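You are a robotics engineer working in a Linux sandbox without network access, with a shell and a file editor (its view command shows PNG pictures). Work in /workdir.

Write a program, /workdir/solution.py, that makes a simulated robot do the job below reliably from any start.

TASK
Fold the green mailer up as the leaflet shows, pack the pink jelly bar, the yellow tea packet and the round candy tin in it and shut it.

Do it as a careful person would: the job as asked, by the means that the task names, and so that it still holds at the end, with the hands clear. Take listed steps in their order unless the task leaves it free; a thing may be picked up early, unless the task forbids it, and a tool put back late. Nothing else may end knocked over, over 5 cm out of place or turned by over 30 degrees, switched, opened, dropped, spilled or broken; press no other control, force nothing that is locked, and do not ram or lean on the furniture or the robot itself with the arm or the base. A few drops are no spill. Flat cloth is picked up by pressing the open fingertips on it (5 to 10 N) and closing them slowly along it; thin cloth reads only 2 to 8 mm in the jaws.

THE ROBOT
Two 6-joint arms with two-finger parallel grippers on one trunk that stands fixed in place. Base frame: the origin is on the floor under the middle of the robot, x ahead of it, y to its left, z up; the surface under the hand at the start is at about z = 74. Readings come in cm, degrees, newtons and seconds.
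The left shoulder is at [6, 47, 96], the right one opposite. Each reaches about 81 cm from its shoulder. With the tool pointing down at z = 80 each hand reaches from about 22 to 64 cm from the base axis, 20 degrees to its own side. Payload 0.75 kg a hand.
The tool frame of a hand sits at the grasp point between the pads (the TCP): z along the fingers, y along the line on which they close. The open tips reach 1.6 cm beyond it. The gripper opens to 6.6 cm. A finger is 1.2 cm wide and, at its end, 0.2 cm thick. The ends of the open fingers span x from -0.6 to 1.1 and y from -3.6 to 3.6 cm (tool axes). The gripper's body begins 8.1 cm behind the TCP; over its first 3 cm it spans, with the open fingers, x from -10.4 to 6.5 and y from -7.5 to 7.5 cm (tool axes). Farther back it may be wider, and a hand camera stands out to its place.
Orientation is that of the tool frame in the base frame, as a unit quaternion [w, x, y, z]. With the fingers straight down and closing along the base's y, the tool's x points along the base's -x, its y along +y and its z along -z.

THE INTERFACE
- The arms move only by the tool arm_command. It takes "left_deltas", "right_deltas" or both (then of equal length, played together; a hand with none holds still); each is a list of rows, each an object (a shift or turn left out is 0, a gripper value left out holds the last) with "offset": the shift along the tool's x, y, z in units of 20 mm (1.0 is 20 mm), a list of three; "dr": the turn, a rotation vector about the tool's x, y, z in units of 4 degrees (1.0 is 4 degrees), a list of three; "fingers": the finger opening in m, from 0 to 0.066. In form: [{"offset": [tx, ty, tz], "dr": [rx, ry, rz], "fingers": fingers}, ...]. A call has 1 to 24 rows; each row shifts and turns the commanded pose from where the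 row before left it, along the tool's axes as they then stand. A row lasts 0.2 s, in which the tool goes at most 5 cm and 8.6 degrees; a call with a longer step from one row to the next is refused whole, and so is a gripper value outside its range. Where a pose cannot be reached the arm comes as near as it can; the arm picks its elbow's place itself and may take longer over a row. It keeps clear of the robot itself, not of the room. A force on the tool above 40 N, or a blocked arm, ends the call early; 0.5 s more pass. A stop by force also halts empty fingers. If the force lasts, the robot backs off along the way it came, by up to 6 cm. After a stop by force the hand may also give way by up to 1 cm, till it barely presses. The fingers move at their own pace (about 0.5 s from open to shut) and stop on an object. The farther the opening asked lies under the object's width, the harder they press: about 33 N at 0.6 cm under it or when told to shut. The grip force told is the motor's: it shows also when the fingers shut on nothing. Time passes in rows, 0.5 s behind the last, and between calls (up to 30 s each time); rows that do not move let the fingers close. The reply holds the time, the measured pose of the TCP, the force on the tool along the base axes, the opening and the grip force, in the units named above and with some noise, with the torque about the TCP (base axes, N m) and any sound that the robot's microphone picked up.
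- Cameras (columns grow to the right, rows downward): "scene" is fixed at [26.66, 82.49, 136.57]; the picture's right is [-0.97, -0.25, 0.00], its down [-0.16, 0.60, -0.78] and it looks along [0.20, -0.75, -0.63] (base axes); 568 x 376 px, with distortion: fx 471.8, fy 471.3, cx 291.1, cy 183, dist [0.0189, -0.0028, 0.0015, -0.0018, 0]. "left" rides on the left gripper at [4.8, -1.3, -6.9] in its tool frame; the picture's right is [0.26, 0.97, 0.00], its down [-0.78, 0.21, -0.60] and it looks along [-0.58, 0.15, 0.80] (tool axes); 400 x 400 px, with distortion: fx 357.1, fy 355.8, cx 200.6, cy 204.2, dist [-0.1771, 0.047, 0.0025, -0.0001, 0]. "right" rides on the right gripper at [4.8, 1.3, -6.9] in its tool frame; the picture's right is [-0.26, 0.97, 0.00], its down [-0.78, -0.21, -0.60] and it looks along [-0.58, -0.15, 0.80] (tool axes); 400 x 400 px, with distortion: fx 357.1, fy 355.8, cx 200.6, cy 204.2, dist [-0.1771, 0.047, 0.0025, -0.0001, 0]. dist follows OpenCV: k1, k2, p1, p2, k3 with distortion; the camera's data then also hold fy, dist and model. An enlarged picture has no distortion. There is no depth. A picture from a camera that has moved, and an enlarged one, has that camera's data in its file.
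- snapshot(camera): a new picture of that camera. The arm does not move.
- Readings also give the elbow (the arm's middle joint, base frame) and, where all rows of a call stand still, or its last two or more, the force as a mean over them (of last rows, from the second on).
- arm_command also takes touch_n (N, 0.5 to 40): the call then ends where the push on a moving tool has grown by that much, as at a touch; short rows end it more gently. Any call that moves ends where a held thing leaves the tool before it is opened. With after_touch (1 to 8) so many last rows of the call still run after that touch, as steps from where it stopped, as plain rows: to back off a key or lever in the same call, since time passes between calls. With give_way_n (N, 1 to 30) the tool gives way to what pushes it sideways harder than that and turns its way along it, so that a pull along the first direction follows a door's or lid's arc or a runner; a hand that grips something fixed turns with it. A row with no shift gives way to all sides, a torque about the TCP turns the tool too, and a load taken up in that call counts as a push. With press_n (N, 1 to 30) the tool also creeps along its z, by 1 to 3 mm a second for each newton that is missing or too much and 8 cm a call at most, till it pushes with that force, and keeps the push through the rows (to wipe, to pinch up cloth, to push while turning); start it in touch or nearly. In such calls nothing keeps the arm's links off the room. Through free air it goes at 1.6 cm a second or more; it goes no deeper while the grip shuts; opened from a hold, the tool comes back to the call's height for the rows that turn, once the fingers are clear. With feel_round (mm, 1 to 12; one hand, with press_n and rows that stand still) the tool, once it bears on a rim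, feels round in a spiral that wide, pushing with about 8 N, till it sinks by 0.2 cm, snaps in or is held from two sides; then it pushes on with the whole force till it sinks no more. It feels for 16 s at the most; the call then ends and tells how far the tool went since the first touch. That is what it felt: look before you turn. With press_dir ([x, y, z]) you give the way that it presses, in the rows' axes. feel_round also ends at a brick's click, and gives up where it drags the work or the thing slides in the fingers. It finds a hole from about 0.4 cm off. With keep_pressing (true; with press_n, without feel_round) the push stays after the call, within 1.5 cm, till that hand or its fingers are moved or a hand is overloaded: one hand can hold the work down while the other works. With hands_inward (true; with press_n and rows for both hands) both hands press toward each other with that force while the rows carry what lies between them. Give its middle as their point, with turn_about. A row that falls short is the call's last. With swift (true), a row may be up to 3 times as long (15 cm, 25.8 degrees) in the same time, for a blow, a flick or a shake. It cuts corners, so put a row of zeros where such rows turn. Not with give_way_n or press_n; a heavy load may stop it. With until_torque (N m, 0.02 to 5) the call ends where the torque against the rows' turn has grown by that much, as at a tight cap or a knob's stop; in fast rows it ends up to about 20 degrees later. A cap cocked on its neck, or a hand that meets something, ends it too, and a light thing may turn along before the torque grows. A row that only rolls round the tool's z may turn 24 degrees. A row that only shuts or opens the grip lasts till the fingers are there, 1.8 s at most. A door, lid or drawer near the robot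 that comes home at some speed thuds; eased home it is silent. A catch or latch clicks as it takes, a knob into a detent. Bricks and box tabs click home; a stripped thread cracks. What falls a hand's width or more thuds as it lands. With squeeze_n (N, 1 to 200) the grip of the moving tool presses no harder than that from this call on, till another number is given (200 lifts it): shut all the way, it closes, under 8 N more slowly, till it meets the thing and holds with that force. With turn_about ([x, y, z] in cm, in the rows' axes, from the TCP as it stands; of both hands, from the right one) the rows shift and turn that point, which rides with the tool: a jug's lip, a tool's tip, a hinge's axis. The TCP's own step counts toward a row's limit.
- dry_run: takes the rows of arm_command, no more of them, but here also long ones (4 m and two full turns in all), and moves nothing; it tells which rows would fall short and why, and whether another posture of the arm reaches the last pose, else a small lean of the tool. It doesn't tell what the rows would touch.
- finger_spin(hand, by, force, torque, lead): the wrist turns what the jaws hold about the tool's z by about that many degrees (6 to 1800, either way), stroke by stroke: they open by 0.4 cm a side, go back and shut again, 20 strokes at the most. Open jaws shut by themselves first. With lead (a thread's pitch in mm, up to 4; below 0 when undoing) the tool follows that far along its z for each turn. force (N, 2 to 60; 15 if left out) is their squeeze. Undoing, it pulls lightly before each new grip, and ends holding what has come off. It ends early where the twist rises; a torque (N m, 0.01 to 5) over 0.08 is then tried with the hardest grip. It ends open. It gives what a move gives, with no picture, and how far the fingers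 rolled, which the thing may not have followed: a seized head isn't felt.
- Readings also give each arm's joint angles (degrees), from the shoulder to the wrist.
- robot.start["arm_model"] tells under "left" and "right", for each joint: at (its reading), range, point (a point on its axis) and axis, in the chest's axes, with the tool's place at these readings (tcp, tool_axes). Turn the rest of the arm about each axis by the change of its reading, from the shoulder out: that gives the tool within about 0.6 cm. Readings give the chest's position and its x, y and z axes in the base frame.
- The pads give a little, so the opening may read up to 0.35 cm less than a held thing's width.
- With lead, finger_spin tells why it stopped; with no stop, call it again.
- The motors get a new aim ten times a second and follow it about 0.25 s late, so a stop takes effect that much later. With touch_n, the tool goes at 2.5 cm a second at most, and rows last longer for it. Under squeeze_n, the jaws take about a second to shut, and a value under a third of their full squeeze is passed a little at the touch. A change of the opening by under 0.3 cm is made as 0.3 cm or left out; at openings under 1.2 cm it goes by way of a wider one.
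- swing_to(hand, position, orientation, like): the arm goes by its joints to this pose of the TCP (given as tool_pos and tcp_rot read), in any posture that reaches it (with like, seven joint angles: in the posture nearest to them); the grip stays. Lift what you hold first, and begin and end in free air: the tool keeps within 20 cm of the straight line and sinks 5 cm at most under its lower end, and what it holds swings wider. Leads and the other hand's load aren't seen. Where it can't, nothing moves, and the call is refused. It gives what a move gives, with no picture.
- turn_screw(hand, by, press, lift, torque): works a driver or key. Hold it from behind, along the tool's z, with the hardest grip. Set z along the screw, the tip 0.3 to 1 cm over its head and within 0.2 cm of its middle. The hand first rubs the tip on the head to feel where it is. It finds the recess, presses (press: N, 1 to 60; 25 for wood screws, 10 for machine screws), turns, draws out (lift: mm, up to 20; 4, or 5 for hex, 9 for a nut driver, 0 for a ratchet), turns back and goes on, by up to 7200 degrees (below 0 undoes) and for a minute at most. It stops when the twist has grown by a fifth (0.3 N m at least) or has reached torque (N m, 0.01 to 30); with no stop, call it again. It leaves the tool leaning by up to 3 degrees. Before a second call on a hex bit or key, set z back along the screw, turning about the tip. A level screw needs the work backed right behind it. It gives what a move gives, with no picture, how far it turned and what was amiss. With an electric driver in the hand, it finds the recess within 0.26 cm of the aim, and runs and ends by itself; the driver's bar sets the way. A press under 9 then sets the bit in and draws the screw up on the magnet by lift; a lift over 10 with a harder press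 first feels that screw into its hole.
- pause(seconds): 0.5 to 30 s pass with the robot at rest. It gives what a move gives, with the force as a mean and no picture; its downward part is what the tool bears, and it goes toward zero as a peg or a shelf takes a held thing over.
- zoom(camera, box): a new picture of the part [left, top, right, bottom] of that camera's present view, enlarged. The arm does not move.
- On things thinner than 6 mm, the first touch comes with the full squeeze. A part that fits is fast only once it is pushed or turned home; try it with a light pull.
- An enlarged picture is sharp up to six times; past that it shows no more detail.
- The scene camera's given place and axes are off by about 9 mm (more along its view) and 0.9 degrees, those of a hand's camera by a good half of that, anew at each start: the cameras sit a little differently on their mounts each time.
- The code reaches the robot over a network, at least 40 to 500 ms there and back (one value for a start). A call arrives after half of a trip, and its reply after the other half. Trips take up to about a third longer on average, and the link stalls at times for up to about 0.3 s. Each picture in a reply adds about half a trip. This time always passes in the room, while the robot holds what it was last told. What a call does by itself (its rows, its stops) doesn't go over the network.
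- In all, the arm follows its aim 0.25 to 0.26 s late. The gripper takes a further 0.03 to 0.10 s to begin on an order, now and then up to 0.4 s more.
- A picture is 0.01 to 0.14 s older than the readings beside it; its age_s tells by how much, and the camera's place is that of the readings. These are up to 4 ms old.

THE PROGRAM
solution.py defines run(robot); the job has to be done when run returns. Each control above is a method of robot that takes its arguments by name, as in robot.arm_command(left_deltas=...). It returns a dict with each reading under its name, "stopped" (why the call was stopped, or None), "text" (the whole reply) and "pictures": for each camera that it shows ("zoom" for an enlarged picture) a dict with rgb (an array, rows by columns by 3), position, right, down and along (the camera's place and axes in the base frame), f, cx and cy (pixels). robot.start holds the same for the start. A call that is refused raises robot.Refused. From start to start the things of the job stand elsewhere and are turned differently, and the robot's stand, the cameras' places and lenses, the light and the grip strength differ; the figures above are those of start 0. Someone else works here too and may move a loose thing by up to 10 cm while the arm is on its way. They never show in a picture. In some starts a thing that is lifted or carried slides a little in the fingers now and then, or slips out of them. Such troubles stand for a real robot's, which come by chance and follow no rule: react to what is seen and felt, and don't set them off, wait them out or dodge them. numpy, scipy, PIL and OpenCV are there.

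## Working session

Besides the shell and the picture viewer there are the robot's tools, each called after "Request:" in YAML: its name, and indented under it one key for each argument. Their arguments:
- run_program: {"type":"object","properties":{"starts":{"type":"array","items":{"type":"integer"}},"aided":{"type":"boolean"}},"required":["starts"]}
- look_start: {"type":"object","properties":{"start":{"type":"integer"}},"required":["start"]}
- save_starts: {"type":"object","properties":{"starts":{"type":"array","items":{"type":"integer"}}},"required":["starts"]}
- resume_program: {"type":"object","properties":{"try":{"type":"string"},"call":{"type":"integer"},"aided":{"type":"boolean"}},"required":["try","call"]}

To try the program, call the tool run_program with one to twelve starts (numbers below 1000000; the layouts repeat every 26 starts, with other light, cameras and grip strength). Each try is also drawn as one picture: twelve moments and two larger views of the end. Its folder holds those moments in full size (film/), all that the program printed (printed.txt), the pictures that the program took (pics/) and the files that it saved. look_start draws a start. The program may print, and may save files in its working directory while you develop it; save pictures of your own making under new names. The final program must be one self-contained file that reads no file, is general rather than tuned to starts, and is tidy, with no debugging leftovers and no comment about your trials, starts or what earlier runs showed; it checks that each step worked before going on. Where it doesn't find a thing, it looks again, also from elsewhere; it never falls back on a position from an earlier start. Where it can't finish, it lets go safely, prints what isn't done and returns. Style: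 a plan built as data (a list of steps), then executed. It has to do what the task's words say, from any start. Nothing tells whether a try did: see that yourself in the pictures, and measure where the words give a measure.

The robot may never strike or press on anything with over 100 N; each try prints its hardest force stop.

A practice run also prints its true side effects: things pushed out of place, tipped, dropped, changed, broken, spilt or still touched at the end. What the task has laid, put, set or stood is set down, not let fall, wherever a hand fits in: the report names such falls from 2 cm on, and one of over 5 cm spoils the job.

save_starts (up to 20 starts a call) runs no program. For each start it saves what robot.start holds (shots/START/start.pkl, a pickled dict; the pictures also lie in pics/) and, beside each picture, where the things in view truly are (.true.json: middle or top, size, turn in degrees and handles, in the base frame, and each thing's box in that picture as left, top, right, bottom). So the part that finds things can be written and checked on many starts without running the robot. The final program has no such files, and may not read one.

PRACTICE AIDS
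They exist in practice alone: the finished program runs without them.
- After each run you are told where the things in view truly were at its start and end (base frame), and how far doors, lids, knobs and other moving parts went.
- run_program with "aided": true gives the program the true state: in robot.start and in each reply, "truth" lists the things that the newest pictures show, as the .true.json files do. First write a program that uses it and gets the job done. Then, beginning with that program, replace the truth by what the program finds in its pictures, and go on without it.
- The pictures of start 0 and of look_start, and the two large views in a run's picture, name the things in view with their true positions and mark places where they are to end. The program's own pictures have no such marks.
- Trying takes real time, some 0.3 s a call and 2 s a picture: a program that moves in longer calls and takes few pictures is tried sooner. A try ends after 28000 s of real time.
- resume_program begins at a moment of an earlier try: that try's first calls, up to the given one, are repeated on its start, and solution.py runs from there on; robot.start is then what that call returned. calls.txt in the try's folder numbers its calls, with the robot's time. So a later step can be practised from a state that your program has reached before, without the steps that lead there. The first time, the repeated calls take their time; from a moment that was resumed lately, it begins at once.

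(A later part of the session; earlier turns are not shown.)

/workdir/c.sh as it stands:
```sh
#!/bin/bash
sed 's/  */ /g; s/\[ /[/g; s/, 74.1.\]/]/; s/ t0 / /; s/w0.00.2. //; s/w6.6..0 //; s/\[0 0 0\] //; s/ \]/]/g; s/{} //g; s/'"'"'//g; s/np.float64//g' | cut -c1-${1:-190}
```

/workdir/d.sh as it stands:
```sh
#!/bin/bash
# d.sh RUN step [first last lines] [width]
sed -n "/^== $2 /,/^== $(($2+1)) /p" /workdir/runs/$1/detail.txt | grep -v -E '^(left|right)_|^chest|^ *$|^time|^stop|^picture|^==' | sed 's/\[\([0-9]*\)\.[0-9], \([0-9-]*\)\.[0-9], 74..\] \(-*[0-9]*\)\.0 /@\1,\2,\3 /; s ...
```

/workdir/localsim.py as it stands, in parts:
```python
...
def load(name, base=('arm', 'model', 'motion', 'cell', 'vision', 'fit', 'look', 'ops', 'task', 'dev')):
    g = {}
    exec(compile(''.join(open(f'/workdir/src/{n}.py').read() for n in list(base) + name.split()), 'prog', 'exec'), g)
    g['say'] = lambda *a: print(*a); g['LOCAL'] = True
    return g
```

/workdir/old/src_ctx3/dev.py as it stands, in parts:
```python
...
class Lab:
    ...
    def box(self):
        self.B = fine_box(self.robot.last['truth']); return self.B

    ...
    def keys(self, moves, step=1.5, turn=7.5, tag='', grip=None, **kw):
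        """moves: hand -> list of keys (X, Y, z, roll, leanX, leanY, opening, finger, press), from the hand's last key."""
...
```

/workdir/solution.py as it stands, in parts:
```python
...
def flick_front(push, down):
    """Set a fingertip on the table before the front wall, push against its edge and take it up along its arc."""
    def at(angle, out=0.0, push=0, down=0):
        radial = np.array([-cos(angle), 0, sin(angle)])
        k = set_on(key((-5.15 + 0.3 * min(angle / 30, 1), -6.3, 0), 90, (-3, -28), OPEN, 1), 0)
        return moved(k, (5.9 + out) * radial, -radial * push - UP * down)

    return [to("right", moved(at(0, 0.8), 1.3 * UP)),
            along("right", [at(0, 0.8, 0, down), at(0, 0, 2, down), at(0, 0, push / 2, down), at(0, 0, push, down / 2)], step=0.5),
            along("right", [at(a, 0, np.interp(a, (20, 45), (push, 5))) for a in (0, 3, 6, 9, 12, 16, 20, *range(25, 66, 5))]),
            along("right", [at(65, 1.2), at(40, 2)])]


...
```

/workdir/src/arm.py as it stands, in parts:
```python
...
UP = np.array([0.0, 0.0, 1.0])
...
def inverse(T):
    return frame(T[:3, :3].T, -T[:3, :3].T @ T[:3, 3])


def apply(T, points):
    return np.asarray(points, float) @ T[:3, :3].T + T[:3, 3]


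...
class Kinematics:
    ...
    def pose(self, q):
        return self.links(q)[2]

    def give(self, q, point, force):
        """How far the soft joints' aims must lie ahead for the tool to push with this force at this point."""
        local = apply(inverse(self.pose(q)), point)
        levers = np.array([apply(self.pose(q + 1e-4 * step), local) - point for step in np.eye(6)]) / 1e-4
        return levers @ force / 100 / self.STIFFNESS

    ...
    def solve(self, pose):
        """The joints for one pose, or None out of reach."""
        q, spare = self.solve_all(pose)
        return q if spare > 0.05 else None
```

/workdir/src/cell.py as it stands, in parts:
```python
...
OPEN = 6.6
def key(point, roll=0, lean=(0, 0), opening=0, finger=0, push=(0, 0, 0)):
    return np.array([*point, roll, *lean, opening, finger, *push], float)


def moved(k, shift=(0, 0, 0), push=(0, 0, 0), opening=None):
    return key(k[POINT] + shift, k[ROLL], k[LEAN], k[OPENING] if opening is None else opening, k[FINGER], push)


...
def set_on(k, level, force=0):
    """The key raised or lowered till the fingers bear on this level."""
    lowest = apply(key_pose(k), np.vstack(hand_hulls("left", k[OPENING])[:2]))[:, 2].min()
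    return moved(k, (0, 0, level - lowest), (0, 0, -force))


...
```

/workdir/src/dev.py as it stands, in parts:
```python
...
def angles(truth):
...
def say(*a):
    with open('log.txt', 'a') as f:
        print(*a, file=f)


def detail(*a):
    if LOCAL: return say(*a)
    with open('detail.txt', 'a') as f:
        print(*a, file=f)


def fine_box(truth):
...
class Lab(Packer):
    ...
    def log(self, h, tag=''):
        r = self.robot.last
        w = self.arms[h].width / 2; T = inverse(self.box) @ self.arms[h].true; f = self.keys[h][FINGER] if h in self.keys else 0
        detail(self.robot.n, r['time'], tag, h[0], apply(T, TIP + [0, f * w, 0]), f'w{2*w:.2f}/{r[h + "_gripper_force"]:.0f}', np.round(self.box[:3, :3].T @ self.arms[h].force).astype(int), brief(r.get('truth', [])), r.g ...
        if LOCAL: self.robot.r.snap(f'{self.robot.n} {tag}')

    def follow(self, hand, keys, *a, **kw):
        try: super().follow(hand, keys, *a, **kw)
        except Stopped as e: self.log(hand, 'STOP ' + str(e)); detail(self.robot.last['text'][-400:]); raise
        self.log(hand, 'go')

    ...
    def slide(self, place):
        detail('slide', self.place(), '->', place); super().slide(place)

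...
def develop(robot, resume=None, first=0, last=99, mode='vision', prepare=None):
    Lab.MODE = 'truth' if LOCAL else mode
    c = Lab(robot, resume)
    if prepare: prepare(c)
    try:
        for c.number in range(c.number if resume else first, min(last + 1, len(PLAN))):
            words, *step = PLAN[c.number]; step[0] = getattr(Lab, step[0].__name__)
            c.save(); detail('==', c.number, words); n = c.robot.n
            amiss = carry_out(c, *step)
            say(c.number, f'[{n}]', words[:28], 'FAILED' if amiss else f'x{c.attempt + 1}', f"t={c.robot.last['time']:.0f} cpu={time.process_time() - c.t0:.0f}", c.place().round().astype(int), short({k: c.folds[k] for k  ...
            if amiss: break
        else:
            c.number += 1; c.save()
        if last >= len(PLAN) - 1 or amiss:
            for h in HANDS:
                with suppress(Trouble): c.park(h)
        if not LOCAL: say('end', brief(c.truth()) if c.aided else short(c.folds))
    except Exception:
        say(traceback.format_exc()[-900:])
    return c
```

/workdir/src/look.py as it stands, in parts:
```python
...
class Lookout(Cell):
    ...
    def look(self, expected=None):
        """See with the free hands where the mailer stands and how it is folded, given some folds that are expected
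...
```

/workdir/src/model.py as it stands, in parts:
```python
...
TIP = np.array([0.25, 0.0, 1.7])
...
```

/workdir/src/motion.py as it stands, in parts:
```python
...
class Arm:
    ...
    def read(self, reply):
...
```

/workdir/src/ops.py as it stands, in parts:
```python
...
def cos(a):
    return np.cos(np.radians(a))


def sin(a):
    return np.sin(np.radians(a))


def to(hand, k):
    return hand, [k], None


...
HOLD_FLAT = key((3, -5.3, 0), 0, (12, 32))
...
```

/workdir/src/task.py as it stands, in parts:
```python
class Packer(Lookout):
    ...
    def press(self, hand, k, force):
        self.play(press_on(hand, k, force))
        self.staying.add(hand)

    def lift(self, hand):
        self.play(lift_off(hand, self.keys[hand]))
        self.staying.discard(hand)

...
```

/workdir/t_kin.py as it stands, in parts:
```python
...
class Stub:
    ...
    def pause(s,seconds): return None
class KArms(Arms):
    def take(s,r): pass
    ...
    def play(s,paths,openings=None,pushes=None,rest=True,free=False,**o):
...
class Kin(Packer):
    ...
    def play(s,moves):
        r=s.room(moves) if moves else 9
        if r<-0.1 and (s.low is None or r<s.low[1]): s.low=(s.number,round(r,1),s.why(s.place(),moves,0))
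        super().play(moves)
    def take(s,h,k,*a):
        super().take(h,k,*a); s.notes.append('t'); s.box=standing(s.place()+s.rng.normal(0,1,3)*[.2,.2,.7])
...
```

```bash
cd /workdir; ./d.sh 062_start3 1 | cut -c1-230 | head -70
```

```text
slide [37.31 21.51 10.34] -> [39. 18. -1.]
57 to l [0.02 10.94 2.44] w0.00/18 [-8 3 1] @37,21,-79 
58 go l [-0.1 11.26 0.2] w0.00/17 [-3 1 6] @37,21,-79 
59 to r [-3.11 -11.01 2.35] w0.00/16 [-13 -12 3] @37,21,-79 
60 go r [-3.23 -11.12 0.33] w0.00/16 [2 3 11] @37,21,-79 
drag [37.31 21.51 10.34] -> [39. 18. -1.]
61 dragged l [0.42 10.97 0.16] w0.00/17 [-7 3 5] @37,18,-84 
62 go l [0.11 11.07 2.55] w0.00/17 [-2 1 -9] @37,18,-84 
63 go r [-3.01 -11.03 2.47] w0.00/16 [10 13 -9] @37,18,-84 
68 LOOK lr m4 [37.8 18.6 5.9] rw=19 miss [0.09 -0.08] 0.4 true 
69 to l [2.96 -5.25 2.54] w0.00/17 [-9 6 2] @37,18,-84 
70 go l [2.85 -5.13 0.21] w0.00/17 [1 -4 19] @37,18,-84 
71 go l [2.85 -5.12 0.24] w0.00/18 [17 -11 19] @37,18,-84 
73 LOOK r m0 [37.9 18.5 6.] lfe=3 miss [0.2 -0.14] 0.3 true 
74 to r [-12.21 -6.29 1.46] [-5 -8 3] @37,18,-84 
75 go r [-10.97 -6. 0.66] [-21 -12 0] @37,18,-85 fw=3 low=1 
76 go r [-6.97 -7.14 4.36] [-14 -17 3] @37,18,-83 
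77 go r [-10.92 -6.33 5.4] [13 20 -5] @37,18,-83 
78 go l [2.7 -4.96 2.29] w0.00/17 [2 -2 -9] @37,18,-83 
83 LOOK lr m0 [37.8 18.8 6.4] miss [0. 0.01] -0.2 true 
TROUBLE Trouble(the front panel stands at 0 degrees)
86 LOOK lr m0 [37.8 18.8 6.5] miss [0. 0.] -0.1 true 
slide [37.84 18.82 6.45] -> [39. 18. -1.]
87 to l [-0.05 10.89 2.43] w0.00/17 [-2 1 3] @37,18,-83 
88 go l [-0.21 11.04 0.15] w0.00/18 [-4 0 6] @37,18,-83 
89 to r [0.06 -10.93 2.5] w0.00/16 [8 7 0] @37,18,-83 
90 go r [-0.04 -11.12 0.32] w0.00/16 [-2 0 10] @37,18,-83 
drag [37.84 18.82 6.45] -> [39. 18. -1.]
91 dragged l [0.59 11.09 0.16] w0.00/17 [-9 2 3] @37,17,-86 
92 go l [-0.05 10.95 2.37] w0.00/18 [2 0 -9] @37,17,-86 
93 go r [0.04 -10.99 2.45] w0.00/16 [10 10 -9] @37,17,-86 
98 LOOK lr m0 [38. 17.8 4.] miss [0.02 -0.08] 0.4 true 
99 to l [3. -5.26 2.51] w0.00/18 [-10 7 1] @37,17,-86 
100 go l [2.95 -5.14 0.22] w0.00/17 [-1 -3 18] @37,17,-86 
101 go l [2.87 -5.06 0.22] w0.00/17 [11 -5 19] @37,17,-86 
103 LOOK r m0 [38. 17.9 4.] miss [0.14 -0.08] -0.0 true 
104 to r [-11.88 -6.4 1.54] [-3 -4 2] @37,17,-86 
105 go r [-11.04 -6.28 0.38] [-12 -3 -2] @37,18,-86 
106 go r [-6.99 -7.21 4.31] [-13 -17 3] @37,18,-86 
107 go r [-10.88 -6.31 5.4] [12 19 -6] @37,18,-86 
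108 go l [3.03 -5.28 2.5] w0.00/18 [11 -9 -9] @37,18,-86 
113 LOOK lr m0 [37.9 18. 3.9] miss [0.03 -0.04] 0.3 true 
TROUBLE Trouble(the front panel stands at 1 degrees)
116 LOOK lr m0 [37.9 18. 3.9] miss [0.02 -0.07] 0.3 true 
117 to l [2.95 -5.27 2.48] w0.00/17 [-11 6 3] @37,18,-86 
118 go l [2.82 -5.16 0.22] w0.00/17 [2 -3 19] @37,18,-86 
119 go l [2.75 -5.12 0.24] w0.00/17 [5 -5 19] @37,18,-86 
121 LOOK r m0 [37.8 18. 4.] lfe=3 lw=3 miss [0.02 -0.03] -0.1 true 
122 to r [-11.96 -6.39 1.5] [-2 -4 1] @37,18,-86 
123 go r [-10.66 -6.23 0.54] [-20 -11 -2] @37,18,-86 fw=2 
124 go r [-7.05 -7.17 4.46] [-13 -18 2] @37,18,-85 
125 go r [-10.87 -6.25 5.4] [12 19 -5] @37,18,-85 
126 go l [3.11 -5.23 2.45] w0.00/17 [12 -8 -10] @37,18,-85 
131 LOOK lr m0 [38.1 18.3 4.3] miss [0.04 -0.05] -0.3 true 
TROUBLE Trouble(the front panel stands at 0 degrees)
134 LOOK lr m0 [38.1 18.3 4.3] miss [0.04 -0.07] -0.3 true 
135 to l [2.84 -5.09 2.41] w0.00/17 [-9 6 2] @37,18,-85 
136 go l [3. -5.24 0.22] w0.00/17 [2 -4 19] @37,18,-85 
137 go l [2.87 -5.14 0.24] w0.00/17 [6 -5 18] @37,18,-85 
139 LOOK r m0 [37.9 18.3 4.3] lfe=3 miss [0.01 -0.01] -0.0 true 
140 to r [-11.9 -6.33 1.6] [-5 -9 2] @37,18,-85 
141 go r [-10.88 -6.29 0.55] [-18 -12 0] @37,18,-86 fw=2 
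142 go r [-6.82 -7.16 4.54] [-14 -19 3] @37,18,-86 
143 go r [-10.88 -6.2 5.36] [13 20 -6] @37,18,-86 
144 go l [3.09 -5.38 2.34] w0.00/18 [12 -8 -9] @37,18,-86 
149 LOOK lr m0 [38. 18.5 3.7] lo=3 miss [0. -0.05] 0.1 true 
TROUBLE Trouble(the front panel stands at 1 degrees)
152 LOOK lr m0 [38. 18.5 3.7] lo=3 miss [-0. -0.04] 0.1 true 
153 to l [2.85 -5.38 2.42] w0.00/17 [-7 5 2] @37,18,-86 
154 go l [2.86 -5.25 0.24] w0.00/17 [-3 -3 19] @37,18,-86 
```

```bash
cd /workdir; ls runs | sed 's/_start.*//' | sort | uniq -c | tail -22 | tr '\n' ' '; cat > t_flick.py <<'E'
import re,glob,sys
for d in sorted(sum((glob.glob(f'runs/{r}*') for r in sys.argv[1:]),[])):
    try: t=open(d+'/detail.txt').read()
    except: continue
    m=re.search(r'== 1 .*?(== 2 |\Z)',t,re.S)
    if not m: continue
    L=m.group(0).split('\n'); log=open(d+'/log.txt').read()
    miss=re.search(r'miss.*',log)
    out=[]
    for i,l in enumerate(L):
        a=re.search(r' to r \[\s*(-1[12]\.\d*)\s+(\S+)\s+(\S+?)\s*\]',l)
        if a and i+2<len(L):
            def p(l):
                b=re.search(r' r \[(.*?)\] w\S+ \[(.*?)\]',l); f=re.search(r'fw=(-?\d+)',l)
                return ([round(float(x),1) for x in b.group(1).split()], [int(x) for x in b.group(2).split()], int(f.group(1)) if f else 0) if b else None
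            p0,p1,p2=p(l),p(L[i+1]),p(L[i+2])
            if p1 and p2: out.append(f"z0 {p0[0][2]} x{p1[0][0]} z{p1[0][2]} f{p1[1][0]},{p1[1][2]} a{p1[2]} >{p2[2]}")
    print(d[5:].replace('_start','/'), ' | '.join(out))
E
python t_flick.py 057 058 059 060 061 062
```

```text
      1 040       1 041       1 042       1 043       1 044       1 045       1 046       1 047       1 048       1 049       1 050       1 051       1 052       1 053       1 054       1 055       1 056       1 058       7 059       3 060      10 061       8 062 060/0 
060/17 z0 1.7 x-10.6 z0.6 f-10,-3 a3 >8 | z0 1.5 x-10.3 z0.7 f-14,-1 a3 >6 | z0 1.7 x-10.8 z0.5 f-14,-4 a2 >7 | z0 1.6 x-10.3 z0.7 f-13,2 a4 >7
060/6 z0 1.6 x-10.6 z0.3 f-10,-1 a0 >7 | z0 1.7 x-10.3 z0.3 f-12,-4 a0 >8 | z0 1.5 x-10.5 z0.3 f-11,0 a4 >13
061/0 
061/1 
061/14 
061/17 
061/21 
061/22 
061/3 
061/4 
061/6 
061/7 
062/0 z0 1.7 x-10.9 z0.4 f-18,-2 a1 >0 | z0 1.6 x-11.0 z0.5 f-14,-2 a2 >6 | z0 1.5 x-10.7 z0.7 f-16,-2 a10 >58
062/1 z0 1.6 x-10.5 z0.3 f-21,0 a1 >0 | z0 1.6 x-8.8 z0.8 f1,-6 a0 >0 | z0 1.8 x-10.3 z0.5 f-22,-1 a3 >0 | z0 1.8 x-10.7 z0.2 f-19,-1 a0 >2 | z0 1.6 x-10.6 z0.4 f-20,-1 a4 >55
062/10 z0 1.5 x-10.7 z0.3 f-19,-2 a0 >0 | z0 1.7 x-10.9 z0.4 f-19,-1 a2 >16
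062/21 z0 1.7 x-10.8 z0.3 f-22,-2 a0 >10 | z0 1.4 x-10.9 z0.3 f-17,-2 a11 >64
062/3 z0 1.5 x-11.0 z0.7 f-21,0 a3 >0 | z0 1.5 x-11.0 z0.4 f-12,-2 a0 >0 | z0 1.5 x-10.7 z0.5 f-20,-2 a2 >0 | z0 1.6 x-10.9 z0.6 f-18,0 a2 >0 | z0 1.6 x-10.9 z0.7 f-19,0 a3 >0 | z0 1.4 x-10.9 z0.5 f-18,-1 a1 >0
062/4 z0 1.5 x-10.8 z0.4 f-19,-2 a1 >0 | z0 1.6 x-10.9 z0.3 f-16,-2 a0 >59
062/6 z0 1.6 x-10.4 z0.3 f-16,-2 a0 >5 | z0 1.5 x-10.8 z0.2 f-9,-3 a5 >63
062/9 z0 1.6 x-8.2 z1.1 f-7,-3 a0 >0 | z0 1.3 x-10.9 z0.7 f-24,0 a4 >14 | z0 1.6 x-10.4 z0.5 f-22,-2 a17 >62
```

```bash
cd /workdir; grep -h '^1 \[' runs/061*/log.txt runs/059*/log.txt runs/060*/log.txt | cut -c1-100; ./d.sh 061_start1 1 | cut -c1-150 | head -30; ./d.sh 061_start7 1 | cut -c1-150 | tail -12; ls runs/062_start3 runs/062_start3/film
```

```text
1 [54] start the front wall's fold x1 t=189 cpu=11 [42 17 -2] f=17
1 [53] start the front wall's fold FAILED t=346 cpu=16 [34 11 18] f=4
1 [54] start the front wall's fold x3 t=221 cpu=11 [38 14 11] f=19
1 [53] start the front wall's fold x3 t=291 cpu=15 [34 20 13] f=25
1 [54] start the front wall's fold x3 t=224 cpu=12 [37 16 11] f=27
1 [53] start the front wall's fold x1 t=249 cpu=12 [33 10 14] f=23
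1 [55] start the front wall's fold x3 t=329 cpu=14 [39 18  2] f=27
1 [53] start the front wall's fold x3 t=286 cpu=13 [37 17 10] f=27
1 [53] start the front wall's fold x1 t=203 cpu=11 [34  5 12] f=23
1 [53] start the front wall's fold x1 t=174 cpu=10 [39 11  9] f=25
1 [55] start the front wall's fold FAILED t=132 cpu=9 [45 21 12] 
1 [53] start the front wall's fold FAILED t=303 cpu=16 [36 20  8] 
1 [54] start the front wall's fold x4 t=268 cpu=13 [34  7 16] f=24
spot [33. 7.5 16.] 0.8 0.1s {dig: 1.1, body: 0.8} {leaflet: 1.2}
slide [32.62 6.33 -9.5] -> [33. 7.5 16.]
55 to l [0. 10.99 2.29] [-7 4 1] @32,6,-99 
56 go l [-0.1 11.09 0.18] [-2 1 8] @32,6,-99 
58 to r [-0.02 -10.86 2.51] [0 2 2] @32,6,-99 
59 go r [-0.2 -11.19 0.24] [1 4 9] @32,6,-99 
drag [32.62 6.33 -9.5] -> [33. 7.5 16.]
60 dragged l [-0.57 11.62 0.22] [5 -4 6] @32,7,-78 
61 go l [0.07 10.82 2.54] w0.00/19 [2 -4 -9] @32,7,-78 
62 go r [-0.15 -10.79 2.31] w0.00/19 [-2 -1 -9] @32,7,-78 
67 LOOK () moved [-0.51 0.28] -4.5 @32,7,-78 
spot [33. 7.5 16.] 0.8 0.1s {dig: 1.1, body: 0.8} {leaflet: 1.3}
slide [32.43 7.63 11.5] -> [33. 7.5 16.]
68 to l [-0.06 11.03 2.28] w0.00/18 [1 0 2] @32,7,-78 
69 go l [-0.25 11.24 0.2] w0.00/18 [5 -7 9] @32,7,-78 
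70 to r [-0.12 -11.06 2.25] w0.00/18 [-9 -9 0] @32,7,-78 
71 go r [-0.23 -11.1 0.29] w0.00/18 [-8 -7 7] @32,7,-78 
drag [32.43 7.63 11.5] -> [33. 7.5 16.]
72 dragged l [-0.56 11.19 0.2] w0.00/18 [8 -6 4] @32,7,-74 
73 go l [0.03 11.04 2.46] w0.00/18 [0 -2 -9] @32,7,-74 
74 go r [-0.09 -10.97 2.45] w0.00/19 [2 0 -9] @32,7,-74 
79 LOOK () moved [-0.37 0.03] -0.5 @32,7,-74 
spot [32.63 7.43 15.5] 0.4 0.0s {dig: 1.2, body: 0.4} {}
80 to l [2.92 -5.17 2.39] w0.00/19 [-3 8 2] @32,7,-74 
81 go l [2.74 -5.12 0.22] w0.00/19 [2 -6 16] @32,7,-74 
83 LOOK () moved [0. -0.] -0.5 @32,7,-74 
83 REACH right [26.07 -1.49 77.37] Trouble(the right hand does not reach)
TROUBLE Trouble(the right hand does not reach)
90 LOOK (front,) moved [0.04 0.51] -0.5 @32,7,-75 
spot [33. 7.5 16.] 0.8 0.1s {dig: 1.1, body: 0.8} {leaflet: 1.3}
68 to l [2.89 -5.38 2.59] [-7 6 2] @38,10,-81 
69 go l [2.79 -5.3 0.34] [-2 -4 17] @38,10,-81 
71 LOOK () moved [0.02 -0.] 0.2 @38,10,-81 
72 to r [-11.86 -6.09 1.97] [3 5 3] @38,10,-81 
73 go r [-10.18 -6.3 0.41] [-12 -5 -1] @39,11,-80 fw=1 
74 go l [3.08 -4.75 0.39] [10 -4 19] @39,11,-80 fw=2 
75 go r [-10.66 -6.16 0.27] [-27 -19 11] @39,11,-80 
76 go r [-11.05 -6.05 0.24] [-30 -21 14] @39,11,-81 
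77 go r [-8.55 -6.13 5.02] [-20 -11 8] @39,11,-80 fw=56 
78 go r [-10.86 -6.29 5.3] [13 13 -7] @39,11,-80 fw=24 
79 go l [2.81 -5.16 2.37] [11 -12 -9] @39,11,-80 fw=24 
84 LOOK (front,) moved [-0.18 0.19] 0.8 @39,11,-80 fw=25
runs/062_start3:
calls.txt
detail.txt
film
film.png
log.txt
looks.pkl
pics
printed.txt
solution.py
start.pkl
state0.pkl
state1.pkl
text.txt

runs/062_start3/film:
00_0s.png
01_26s.png
02_50s.png
03_78s.png
04_102s.png
05_130s.png
06_163s.png
07_205s.png
08_240s.png
09_300s.png
10_355s.png
11_435s.png
```

```bash
cd /workdir; cat mk.sh; grep -n "def give" -A16 src/arm.py; sed -n 1,12p runs/062_start3/log.txt | cut -c1-150; ls *.py | tr '\n' ' '; grep -n -i "stiff\|yield\|moment" phys*.py sim*.py 2>/dev/null | head -10; tail -30 runs/062_start3/text.txt | cut -c1-200 | head -24
```

```text
#!/bin/bash
# usage: ./mk.sh "arguments of develop()"   or   ./mk.sh final
cd /workdir/src
if [ "$1" = final ]; then cat arm.py model.py motion.py cell.py vision.py fit.py look.py ops.py task.py > ../solution.py; exit; fi
cat arm.py model.py motion.py cell.py vision.py fit.py look.py ops.py task.py dev.py $2 > ../solution.py
printf "\n\ndef run(robot):\n    develop(robot, $1)\n" >> ../solution.py
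104:    def give(self, q, point, force):
105-        """How far the soft joints' aims must lie ahead for the tool to push with this force at this point."""
106-        local = apply(inverse(self.pose(q)), point)
107-        levers = np.array([apply(self.pose(q + 1e-4 * step), local) - point for step in np.eye(6)]) / 1e-4
108-        return levers @ force / 100 / self.STIFFNESS
109-
110-    def solve_all(self, poses):
111-        """For tool poses (elbow up, wrist bent down): the joints, and how far (cm) each is within reach."""
112-        w = poses[..., :3, 3] - poses[..., :3, 2] * self.wrist - self.shoulder
113-        spare = self.upper + self.fore - np.linalg.norm(w, axis=-1)
114-        reach = np.clip(self.upper + self.fore - spare, 15, self.upper + self.fore - 1e-6)
115-        inner = np.arccos((self.upper ** 2 + reach ** 2 - self.fore ** 2) / (2 * self.upper * reach))
116-        q0 = np.arctan2(w[..., 1], w[..., 0])
117-        q1 = np.arctan2(np.hypot(w[..., 0], w[..., 1]), w[..., 2]) - inner - self.kink
118-        q2 = np.arccos((reach ** 2 - self.upper ** 2 - self.fore ** 2) / (2 * self.upper * self.fore)) + self.kink
119-        c0, s0, c, s = np.cos(q0), np.sin(q0), np.sin(q1 + q2), -np.cos(q1 + q2)
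120-        fore = np.stack([c0 * c, s0 * c, -s, -s0, c0, 0 * c, c0 * s, s0 * s, c], axis=-1).reshape(*q0.shape, 3, 3)
miss [0.26 0.03] -0.4
found [37.31 21.51 10.34] 26.25 66.5 [50. -9.] [-1.1  0.1  0.1  2.  -1.4 -0.9] [-0.2  0.3 -0.5 -0.1  0.4 -3.7]
0 [0] find the mailer and the boar x1 t=108 cpu=11 [37 22 10] 
  ! 83 Trouble('the front panel stands at 0 degrees') []
  ! 113 Trouble('the front panel stands at 1 degrees') []
  ! 131 Trouble('the front panel stands at 0 degrees') []
  ! 149 Trouble('the front panel stands at 1 degrees') []
  ! 167 Trouble('the front panel stands at 1 degrees') []
  ! 185 Trouble('the front panel stands at 0 degrees') []
1 [55] start the front wall's fold FAILED t=422 cpu=41 [38 19  5] 
end [37.6, 18.9, 74.2] -85.0 t0 
devlib.py known.py lat.py loc.py localsim.py looklib.py mont.py rect.py rep.py solution.py t_all.py t_b.py t_c3.py t_c4.py t_c5.py t_c6.py t_c7.py t_c8.py t_cal.py t_cal2.py t_f1.py t_f2.py t_flick.py t_i1.py t_i2.py t_i3.py t_kin.py t_l1.py t_l2.py t_l3.py t_l4.py t_lay.py t_ph.py t_r3.py t_r4.py t_room.py t_room2.py t_s1.py t_s2.py t_slot.py t_st.py t_top.py t_v1.py t_v10.py t_v2.py t_v3.py t_v4.py t_v5.py t_v6.py t_v7.py t_v8.py t_v9.py t_x.py right_gripper_width: 6.6
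right_gripper_force: 0.0
right_joint angles: [51.7, 34.7, 0.0, 52.2, 6.4, 80.8, -41.0]
right_elbow: [19.58, -29.69, 117.28]
left joints allow a turn about the tool's z of: [150.0, -190.0]
chest position: [-0.0, -0.0, 96.0]
chest axes: [[1.0, 0.0, 0.0], [0.0, 1.0, 0.0], [0.0, 0.0, 1.0]]
--- 187 arm_command {'right_deltas': 18} None 
time: 434.5
left_tool_pos: [23.62, 51.72, 96.07]
left_tcp_rot: [-0.004, -0.006, 1.0, -0.02]
left_force: [4.3, 2.9, 2.0]
left_wrist_torque: [-0.16, 0.17, 0.02]
left_gripper_width: 6.55
left_gripper_force: 0.1
left_joint angles: [-17.2, -30.3, 0.0, 137.5, 2.2, 74.0, -17.2]
left_elbow: [-3.62, 43.99, 124.9]
right_tool_pos: [27.85, -29.84, 100.06]
right_tcp_rot: [0.006, 0.032, 0.999, 0.004]
right_force: [3.6, 4.4, 1.5]
right_wrist_torque: [-0.29, 0.21, -0.02]
right_gripper_width: 6.6
right_gripper_force: 0.0
right_joint angles: [38.1, -14.6, 0.0, 117.1, 0.1, 76.7, 41.7]
```

```bash
cd /workdir; cat > x_flick.py <<'E'


def xlog(c, tag):
    r = c.robot.last; h = 'right'; w = c.arms[h].width / 2
    B = c.shift @ fine_box(r['truth']); T = inverse(B) @ c.arms[h].true
    p = apply(T, TIP + [0, w, 0]); a = angles(r['truth']).get('front wall', 0)
    m = [t for t in r['truth'] if t['name'] == 'green mailer'][0]
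    d = inverse(c.box) @ B
    say(f"{tag} a{a:.1f} tip {p[0]:.2f} {p[2]:.2f} over{p[2] - 0.28 - 5.75 * sin(a):.2f} f", np.round(c.box[:3, :3].T @ c.arms[h].force).astype(int), f"mv {d[0, 3]:.2f} {np.degrees(np.arctan2(d[1, 0], d[0, 0])):.1f} t{m['tilt']}")
    return a


def experiment(c):
    c.slide(np.array([39., 16, 2])); c.look()
    for push, down in ((10, 2), (10, 6), (15, 6)):
        def at(angle, out=0.0, push=0, down=0):
            radial = np.array([-cos(angle), 0, sin(angle)])
            k = set_on(key((-5.15 + 0.3 * min(angle / 30, 1), -6.3, 0), 90, (-3, -28), OPEN, 1), 0)
            return moved(k, (5.9 + out) * radial, -radial * push - UP * down)
        c.press("left", HOLD_FLAT, 18)
        c.follow("left", [moved(c.keys["left"], push=(-4, 0, -18))])
        c.look()
        say('--', push, down)
        c.play([to("right", moved(at(0, 0.8), 1.3 * UP))])
        for k in (at(0, 0.8, 0, down), at(0, 0, 2, down), at(0, 0, push / 2, down), at(0, 0, push, down / 2)):
            c.follow('right', [k], step=0.5); xlog(c, 'set')
        for a in (0, 3, 6, 9, 12, 16, 20):
            c.follow('right', [at(a, 0, push)]); got = xlog(c, f'arc{a}')
            if got > 14: break
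            if a == 9: c.arms.take(c.robot.pause(seconds=3)); xlog(c, 'wait')
        c.follow('right', [at(a, 1.0), at(a + 10, 2)])
        c.lift('left')
E
./mk.sh "resume='062', last=0, prepare=experiment" x_flick.py
```

```text
cat: x_flick.py: No such file or directory
```

Request:
resume_program:
  try: "062_start3"
  call: 55
  aided: true

```text
start 3: the program crashed; ended at 117 s after 0 calls; force stops 0; side effects: none; picture: runs/063_start3/film.png
truly, at the start (base frame, cm): green mailer middle [37.0, 21.5, 74.1], turned -79.0 degrees; pink jelly bar middle [49.7, -9.5, 75.8], turned 112.0 degrees; green mailer inside top [37.4, 21.6, 74.3], turned -79.0 degrees; yellow tea packet middle [42.7, -12.3, 75.8], turned 112.0 degrees; round candy tin middle [57.5, -6.3, 75.8], turned 112.0 degrees; green mailer right inner wall middle [40.3, 4.2, 74.1], turned to -0.0 degrees (shut 90.0, open 0.0); preserves board middle [50.3, -9.2, 74.4], turned 112.0 degrees; green mailer front wall middle [29.1, 20.0, 74.1], turned to -0.0 degrees (shut 90.0, open 0.0); green mailer right front ear middle [31.2, 10.0, 74.1], turned to -0.0 degrees (shut 90.0, open 0.0); green mailer right wall top middle [39.7, 7.3, 74.1], turned to -0.0 degrees (shut 90.0, open 0.0); green mailer right outer wall middle [39.1, 10.5, 74.1], turned to -0.0 degrees (shut 90.0, open 0.0); green mailer left front ear middle [27.3, 30.1, 74.1], turned to -0.0 degrees (shut 90.0, open 0.0); green mailer back wall middle [44.9, 23.0, 74.1], turned to -0.0 degrees (shut 90.0, open 0.0); green mailer right back ear middle [46.7, 12.9, 74.1], turned to 0.0 degrees (shut 90.0, open 0.0); green mailer left outer wall middle [34.9, 32.6, 74.1], turned to -0.0 degrees (shut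 90.0, open 0.0); green mailer left wall top middle [34.3, 35.7, 74.1], turned to -0.0 degrees (shut 90.0, open 0.0)
truly, at the end (base frame, cm): green mailer middle [37.0, 21.5, 74.1], turned -79.0 degrees; pink jelly bar middle [49.7, -9.5, 75.8], turned 112.0 degrees; green mailer inside top [37.4, 21.6, 74.3], turned -79.0 degrees; yellow tea packet middle [42.7, -12.3, 75.8], turned 112.0 degrees; round candy tin middle [57.5, -6.3, 75.8], turned 112.0 degrees; green mailer front wall middle [29.1, 20.0, 74.1], turned to -0.0 degrees (shut 90.0, open 0.0); green mailer left front ear middle [27.3, 30.1, 74.1], turned to -0.0 degrees (shut 90.0, open 0.0); green mailer right front ear middle [31.2, 10.0, 74.1], turned to -0.0 degrees (shut 90.0, open 0.0); preserves board middle [50.3, -9.2, 74.4], turned 112.0 degrees; green mailer left outer wall middle [34.9, 32.6, 74.1], turned to -0.0 degrees (shut 90.0, open 0.0); green mailer right inner wall middle [40.3, 4.2, 74.1], turned to -0.0 degrees (shut 90.0, open 0.0); green mailer left wall top middle [34.3, 35.7, 74.1], turned to -0.0 degrees (shut 90.0, open 0.0); green mailer right wall top middle [39.7, 7.3, 74.1], turned to -0.0 degrees (shut 90.0, open 0.0); green mailer right outer wall middle [39.1, 10.5, 74.1], turned to -0.0 degrees (shut 90.0, open 0.0); green mailer left inner wall middle [33.7, 38.8, 74.1], turned to -0.0 degrees (shut 90.0, open 0.0); green mailer right back ear middle [46.7, 12.9, 74.1], turned to 0.0 degrees (shut 90.0, open 0.0)
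truly, parts that move: green mailer right inner wall turns from 90 (shut) to 0 (open) degrees: -0 at the start, -0 to -0 on the way, -0 at the end; green mailer front wall turns from 90 (shut) to 0 (open) degrees: -0 at the start, -0 to -0 on the way, -0 at the end; green mailer right front ear turns from 90 (shut) to 0 (open) degrees: -0 at the start, -0 to -0 on the way, -0 at the end; green mailer right wall top turns from 90 (shut) to 0 (open) degrees: -0 at the start, -0 to -0 on the way, -0 at the end; green mailer right outer wall turns from 90 (shut) to 0 (open) degrees: -0 at the start, -0 to -0 on the way, -0 at the end; green mailer left front ear turns from 90 (shut) to 0 (open) degrees: -0 at the start, -0 to -0 on the way, -0 at the end; green mailer back wall turns from 90 (shut) to 0 (open) degrees: -0 at the start, -0 to -0 on the way, -0 at the end; green mailer right back ear turns from 90 (shut) to 0 (open) degrees: 0 at the start, 0 to 0 on the way, 0 at the end
Traceback (most recent call last):
  File "solution.py", line 2509, in run
    develop(robot, resume='062', last=0, prepare=experiment)
                                                 ^^^^^^^^^^
NameError: name 'experiment' is not defined
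```

```bash
cd /workdir; ./mk.sh "resume='062', last=0, prepare=experiment" /workdir/x_flick.py
```

```text
(no output)
```

Request:
resume_program:
  try: "062_start3"
  call: 55
  aided: true

```text
start 3: the program ran to its end; ended at 263 s after 75 calls; force stops 0; side effects: none; picture: runs/064_start3/film.png
truly, at the start (base frame, cm): green mailer middle [37.0, 21.5, 74.1], turned -79.0 degrees; pink jelly bar middle [49.7, -9.5, 75.8], turned 112.0 degrees; green mailer inside top [37.4, 21.6, 74.3], turned -79.0 degrees; yellow tea packet middle [42.7, -12.3, 75.8], turned 112.0 degrees; round candy tin middle [57.5, -6.3, 75.8], turned 112.0 degrees; green mailer right inner wall middle [40.3, 4.2, 74.1], turned to -0.0 degrees (shut 90.0, open 0.0); preserves board middle [50.3, -9.2, 74.4], turned 112.0 degrees; green mailer front wall middle [29.1, 20.0, 74.1], turned to -0.0 degrees (shut 90.0, open 0.0); green mailer right front ear middle [31.2, 10.0, 74.1], turned to -0.0 degrees (shut 90.0, open 0.0); green mailer right wall top middle [39.7, 7.3, 74.1], turned to -0.0 degrees (shut 90.0, open 0.0); green mailer right outer wall middle [39.1, 10.5, 74.1], turned to -0.0 degrees (shut 90.0, open 0.0); green mailer left front ear middle [27.3, 30.1, 74.1], turned to -0.0 degrees (shut 90.0, open 0.0); green mailer back wall middle [44.9, 23.0, 74.1], turned to -0.0 degrees (shut 90.0, open 0.0); green mailer right back ear middle [46.7, 12.9, 74.1], turned to 0.0 degrees (shut 90.0, open 0.0); green mailer left outer wall middle [34.9, 32.6, 74.1], turned to -0.0 degrees (shut 90.0, open 0.0); green mailer left wall top middle [34.3, 35.7, 74.1], turned to -0.0 degrees (shut 90.0, open 0.0)
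truly, at the end (base frame, cm): green mailer middle [38.7, 17.7, 74.2], turned -83.0 degrees; pink jelly bar middle [49.7, -9.5, 75.8], turned 112.0 degrees; green mailer inside top [39.1, 17.7, 74.3], turned -83.0 degrees; yellow tea packet middle [42.7, -12.3, 75.8], turned 112.0 degrees; round candy tin middle [57.5, -6.3, 75.8], turned 112.0 degrees; green mailer right front ear middle [32.0, 6.6, 74.2], turned to 0.0 degrees (shut 90.0, open 0.0); green mailer right outer wall middle [40.0, 6.5, 74.2], turned to 0.1 degrees (shut 90.0, open 0.0); green mailer back wall middle [46.7, 18.6, 74.2], turned to 0.2 degrees (shut 90.0, open 0.0); green mailer right back ear middle [47.7, 8.4, 74.2], turned to 0.6 degrees (shut 90.0, open 0.0); green mailer front wall middle [30.8, 16.8, 74.2], turned to 0.0 degrees (shut 90.0, open 0.0); green mailer right wall top middle [40.4, 3.3, 74.2], turned to -0.0 degrees (shut 90.0, open 0.0); green mailer right inner wall middle [40.7, 0.2, 74.2], turned to 0.1 degrees (shut 90.0, open 0.0); green mailer right lid wing middle [55.6, 10.3, 74.2], turned to 0.0 degrees (shut 90.0, open 0.0); green mailer lid middle [54.6, 19.5, 74.2], turned to -0.2 degrees (shut 90.0, open 0.0); green mailer left back ear middle [45.4, 28.8, 74.2], turned to 0.1 degrees (shut 90.0, open 0.0); green mailer left outer wall middle [37.4, 28.9, 74.2], turned to 0.7 degrees (shut 90.0, open 0.0)
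truly, parts that move: green mailer right inner wall turns from 90 (shut) to 0 (open) degrees: -0 at the start, -0 to 0.1 on the way, 0.1 at the end; green mailer front wall turns from 90 (shut) to 0 (open) degrees: -0 at the start, -0 to 9 on the way, 0 at the end; green mailer right front ear turns from 90 (shut) to 0 (open) degrees: -0 at the start, -0 to -0 on the way, 0 at the end; green mailer right wall top turns from 90 (shut) to 0 (open) degrees: -0 at the start, -0.1 to -0 on the way, -0 at the end; green mailer right outer wall turns from 90 (shut) to 0 (open) degrees: -0 at the start, -0 to 0.5 on the way, 0.1 at the end; green mailer left front ear turns from 90 (shut) to 0 (open) degrees: -0 at the start, -0 to 0.1 on the way, 0.1 at the end; green mailer back wall turns from 90 (shut) to 0 (open) degrees: -0 at the start, -0 to 0.3 on the way, 0.2 at the end; green mailer right back ear turns from 90 (shut) to 0 (open) degrees: 0 at the start, 0 to 0.6 on the way, 0.6 at the end
```

```bash
cd /workdir; cat runs/064*/log.txt | cut -c1-160
```

```text
-- 10 2
set a0.0 tip -12.07 0.30 over0.02 f [-11 -16  11] mv -0.14 -0.0 t0
set a0.0 tip -11.25 0.29 over0.01 f [-14 -16  10] mv -0.14 -0.0 t0
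set a0.1 tip -10.90 0.29 over-0.00 f [-5  2 -4] mv -0.14 -0.0 t0
set a0.9 tip -10.81 0.42 over0.05 f [-3 13 -6] mv 0.13 -1.1 t0
arc0 a1.1 tip -10.82 0.42 over0.03 f [-8  6 -5] mv 0.13 -0.9 t0
arc3 a1.3 tip -10.86 0.42 over0.01 f [-12   4  -8] mv 0.16 -0.7 t0
arc6 a2.0 tip -10.83 0.53 over0.05 f [-12   7  -9] mv 0.16 -0.7 t0
arc9 a2.6 tip -10.85 0.60 over0.06 f [-9  9 -9] mv 0.16 -0.7 t0
wait a4.1 tip -10.84 0.72 over0.03 f [ -9   8 -10] mv 0.13 -0.5 t0
arc12 a4.5 tip -10.81 0.74 over0.01 f [ -9   8 -10] mv 0.13 -0.4 t0
arc16 a6.5 tip -10.81 0.95 over0.02 f [-12   2 -10] mv 0.10 0.2 t0
arc20 a9.0 tip -10.79 1.20 over0.02 f [-14   0 -10] mv 0.10 0.2 t0
-- 10 6
set a0.0 tip -11.96 0.28 over0.00 f [ 0 -4 15] mv -0.08 -0.3 t0
set a0.0 tip -11.46 0.31 over0.03 f [-13 -12   8] mv -0.10 -0.3 t0
set a-0.0 tip -10.90 0.29 over0.01 f [-14  -9   0] mv -0.10 -0.3 t0
set a1.3 tip -10.86 0.46 over0.05 f [-11   2  -2] mv 0.17 -1.2 t0
arc0 a2.8 tip -10.86 0.59 over0.03 f [-15  -2  -4] mv 0.30 -2.0 t0
arc3 a3.3 tip -10.86 0.63 over0.02 f [-15  -2  -7] mv 0.31 -2.0 t0
arc6 a3.7 tip -10.84 0.70 over0.05 f [-10   7  -9] mv 0.31 -2.0 t0
arc9 a4.4 tip -10.80 0.76 over0.03 f [-15  -1  -8] mv 0.25 -1.6 t0
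wait a5.8 tip -10.87 0.89 over0.03 f [-10   5  -8] mv 0.30 -1.3 t0
arc12 a6.1 tip -10.86 0.95 over0.06 f [-10   7  -9] mv 0.30 -1.3 t0
arc16 a8.1 tip -10.82 1.12 over0.03 f [-14   0  -9] mv 0.28 -1.2 t0
arc20 a8.5 tip -10.85 1.16 over0.03 f [ -9   8 -10] mv 0.25 -0.8 t0
-- 15 6
set a0.0 tip -11.90 0.29 over0.01 f [-3 -5 14] mv -0.12 -0.1 t0
set a0.0 tip -11.55 0.31 over0.03 f [-14 -17  16] mv -0.12 -0.1 t0
set a0.0 tip -10.88 0.31 over0.03 f [-12  -3   2] mv -0.12 -0.1 t0
set a1.7 tip -10.87 0.49 over0.04 f [-24  -9  -1] mv 0.51 -0.7 t0
arc0 a4.6 tip -10.87 0.79 over0.05 f [-25 -11  -3] mv 0.82 -1.4 t0
arc3 a4.8 tip -10.83 0.81 over0.05 f [-4 19 -6] mv 0.85 -1.8 t0
arc6 a4.8 tip -10.82 0.80 over0.04 f [-7 14 -8] mv 0.88 -1.8 t0
arc9 a4.5 tip -10.80 0.79 over0.06 f [-17   0  -9] mv 0.84 -1.1 t0
wait a6.0 tip -10.79 0.94 over0.06 f [-15   4  -7] mv 0.84 -0.7 t0
arc12 a6.4 tip -10.83 0.96 over0.04 f [-10  12  -9] mv 0.87 -0.5 t0
arc16 a6.5 tip -10.81 0.98 over0.05 f [-15   5 -10] mv 0.82 0.1 t0
arc20 a6.8 tip -10.79 0.98 over0.02 f [-16   0 -10] mv 0.76 1.1 t0
Traceback (most recent call last):
  File "solution.py", line 2499, in develop
    if last >= len(PLAN) - 1 or amiss:
                                ^^^^^
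UnboundLocalError: cannot access local variable 'amiss' where it is not associated with a value
```

```bash
cd /workdir; sed -i 's/    c = Lab(robot, resume)/    c = Lab(robot, resume); amiss = None/' src/dev.py; grep -n "STIFFNESS =" src/arm.py
python - <<'E'
s=open('x_flick.py').read()
s=s.replace("((10, 2), (10, 6), (15, 6))","((10, 2), (7, 4), (10, 2))").replace("(0, 3, 6, 9, 12, 16, 20):","(9, 16, 20, 25, 30, 35, 40, 45, 50):").replace("at(a, 0, push)","at(a, 0, np.interp(a, (20, 45), (push, 5)))").replace("            if a == 9: c.arms.take(c.robot.pause(seconds=3)); xlog(c, 'wait')\n","").replace("; xlog(c, 'set')","").replace("got > 14","got > 14 and push == 7 or got > 14 and a < 0 or got > 13")
open('x_flick.py','w').write(s)
E
./mk.sh "resume='062', last=0, prepare=experiment" /workdir/x_flick.py
python - <<'E'
import pickle,numpy as np
src=open('/workdir/solution.py').read(); g={}; exec(src,g)
np.set_printoptions(precision=2,suppress=True)
st=pickle.load(open('runs/062_start3/start.pkl','rb'))
kin=g['Kinematics']('right',st)
for place in ((38,17,6),(33,10,14)):
    k=g['set_on'](g['key']((-11.05,-6.3,0),90,(-3,-28),6.6,1),0); B=g['standing'](place)
    q=kin.solve(B@g['key_pose'](k)); pt=g['apply'](B,k[:3]); loc=g['apply'](g['inverse'](kin.pose(q)),pt)
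    print(np.degrees(q))
    print(np.array([B[:3,:3].T@(g['apply'](kin.pose(q+1e-2*kin.give(q,pt,B[:3,:3]@f)),loc)-pt)*100 for f in np.eye(3)]))
E
```

```text
75:    STIFFNESS = np.array([150, 265, 227, 30, 37, 10.4])
[ 62.02  52.85  68.68  22.47  35.25 -49.77]
[[ 0.31 -0.04  0.06]
 [-0.04  0.19  0.13]
 [ 0.06  0.13  0.21]]
[ 60.21  40.26  95.13  39.24  27.13 -76.38]
[[ 0.29 -0.01  0.06]
 [-0.01  0.16  0.09]
 [ 0.06  0.09  0.14]]
```

Request:
resume_program:
  try: "062_start3"
  call: 55
  aided: true

```text
start 3: the program ran to its end; ended at 249 s after 70 calls; force stops 0; side effects: none; picture: runs/065_start3/film.png
truly, at the start (base frame, cm): green mailer middle [37.0, 21.5, 74.1], turned -79.0 degrees; pink jelly bar middle [49.7, -9.5, 75.8], turned 112.0 degrees; green mailer inside top [37.4, 21.6, 74.3], turned -79.0 degrees; yellow tea packet middle [42.7, -12.3, 75.8], turned 112.0 degrees; round candy tin middle [57.5, -6.3, 75.8], turned 112.0 degrees; green mailer right inner wall middle [40.3, 4.2, 74.1], turned to -0.0 degrees (shut 90.0, open 0.0); preserves board middle [50.3, -9.2, 74.4], turned 112.0 degrees; green mailer front wall middle [29.1, 20.0, 74.1], turned to -0.0 degrees (shut 90.0, open 0.0); green mailer right front ear middle [31.2, 10.0, 74.1], turned to -0.0 degrees (shut 90.0, open 0.0); green mailer right wall top middle [39.7, 7.3, 74.1], turned to -0.0 degrees (shut 90.0, open 0.0); green mailer right outer wall middle [39.1, 10.5, 74.1], turned to -0.0 degrees (shut 90.0, open 0.0); green mailer left front ear middle [27.3, 30.1, 74.1], turned to -0.0 degrees (shut 90.0, open 0.0); green mailer back wall middle [44.9, 23.0, 74.1], turned to -0.0 degrees (shut 90.0, open 0.0); green mailer right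 back ear middle [46.7, 12.9, 74.1], turned to 0.0 degrees (shut 90.0, open 0.0); green mailer left outer wall middle [34.9, 32.6, 74.1], turned to -0.0 degrees (shut 90.0, open 0.0); green mailer left wall top middle [34.3, 35.7, 74.1], turned to -0.0 degrees (shut 90.0, open 0.0)
truly, at the end (base frame, cm): green mailer middle [37.6, 17.0, 74.1], turned -83.0 degrees; pink jelly bar middle [49.7, -9.5, 75.8], turned 112.0 degrees; green mailer inside top [38.0, 17.0, 74.3], turned -83.0 degrees; yellow tea packet middle [42.7, -12.3, 75.8], turned 112.0 degrees; round candy tin middle [57.5, -6.3, 75.8], turned 112.0 degrees; green mailer back wall middle [45.6, 17.9, 74.2], turned to 0.0 degrees (shut 90.0, open 0.0); green mailer right front ear middle [31.0, 5.9, 74.2], turned to 0.0 degrees (shut 90.0, open 0.0); green mailer right back ear middle [46.7, 7.7, 74.2], turned to 0.1 degrees (shut 90.0, open 0.0); green mailer right outer wall middle [38.9, 5.8, 74.2], turned to 0.1 degrees (shut 90.0, open 0.0); green mailer front wall middle [29.7, 16.1, 74.2], turned to 0.0 degrees (shut 90.0, open 0.0); green mailer right wall top middle [39.3, 2.6, 74.2], turned to -0.1 degrees (shut 90.0, open 0.0); green mailer lid middle [53.5, 18.9, 74.2], turned to -0.0 degrees (shut 90.0, open 0.0); green mailer right lid wing middle [54.6, 9.6, 74.2], turned to 0.0 degrees (shut 90.0, open 0.0); green mailer right inner wall middle [39.7, -0.5, 74.2], turned to 0.1 degrees (shut 90.0, open 0.0); green mailer left back ear middle [44.3, 28.1, 74.2], turned to 0.5 degrees (shut 90.0, open 0.0); green mailer left outer wall middle [36.3, 28.2, 74.2], turned to 0.6 degrees (shut 90.0, open 0.0)
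truly, parts that move: green mailer right inner wall turns from 90 (shut) to 0 (open) degrees: -0 at the start, -0 to 0.1 on the way, 0.1 at the end; green mailer front wall turns from 90 (shut) to 0 (open) degrees: -0 at the start, -0 to 13.5 on the way, 0 at the end; green mailer right front ear turns from 90 (shut) to 0 (open) degrees: -0 at the start, -0 to -0 on the way, 0 at the end; green mailer right wall top turns from 90 (shut) to 0 (open) degrees: -0 at the start, -0.1 to -0 on the way, -0.1 at the end; green mailer right outer wall turns from 90 (shut) to 0 (open) degrees: -0 at the start, -0 to 0.3 on the way, 0.1 at the end; green mailer left front ear turns from 90 (shut) to 0 (open) degrees: -0 at the start, -0 to 0.1 on the way, 0.1 at the end; green mailer back wall turns from 90 (shut) to 0 (open) degrees: -0 at the start, -0 to 0.4 on the way, 0 at the end; green mailer right back ear turns from 90 (shut) to 0 (open) degrees: 0 at the start, 0 to 0.1 on the way, 0.1 at the end
```

```bash
cd /workdir; cat runs/065*/log.txt | cut -c1-160
```

```text
-- 10 2
arc9 a2.6 tip -10.86 0.56 over0.02 f [-10   6 -11] mv 0.12 -0.8 t0
arc16 a7.8 tip -10.81 1.09 over0.03 f [-13   1 -10] mv 0.09 -0.4 t0
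arc20 a9.3 tip -10.79 1.22 over0.01 f [ -9   9 -10] mv 0.07 -0.2 t0
arc25 a13.1 tip -10.72 1.61 over0.03 f [-10   2 -10] mv 0.01 0.3 t0
-- 7 4
arc9 a2.8 tip -10.85 0.57 over0.01 f [-11  -1 -10] mv -0.05 -0.9 t0
arc16 a7.3 tip -10.82 1.03 over0.02 f [-9  2 -9] mv -0.05 -0.9 t0
arc20 a9.3 tip -10.80 1.23 over0.02 f [-10   2 -10] mv -0.05 -0.9 t0
arc25 a12.8 tip -10.70 1.64 over0.09 f [-10   1 -11] mv -0.10 -0.4 t0
arc30 a0.0 tip -10.17 2.19 over1.91 f [ -2   2 -10] mv -0.10 -0.4 t0
arc35 a0.0 tip -8.36 3.02 over2.74 f [-1 -1 -8] mv -0.10 -0.4 t0
arc40 a0.0 tip -8.16 3.44 over3.16 f [-1 -1 -9] mv -0.10 -0.4 t0
arc45 a0.0 tip -8.07 3.65 over3.37 f [-10 -12   4] mv -0.10 -0.4 t0
arc50 a0.0 tip -7.84 3.82 over3.54 f [-13 -16   3] mv -0.10 -0.4 t0
-- 10 2
arc9 a3.3 tip -10.85 0.66 over0.04 f [-13   1  -9] mv 0.09 -0.6 t0
arc16 a6.6 tip -10.80 0.94 over0.00 f [-13   2 -10] mv 0.03 -0.2 t0
arc20 a8.1 tip -10.81 1.11 over0.02 f [-13   2  -9] mv -0.02 0.7 t0
arc25 a11.2 tip -10.75 1.44 over0.04 f [-12   1 -11] mv -0.02 0.7 t0
arc30 a13.5 tip -10.71 1.73 over0.10 f [-10   1 -11] mv -0.08 1.2 t0
end [37.6, 17.0, 74.1] -83.0 t0 
```

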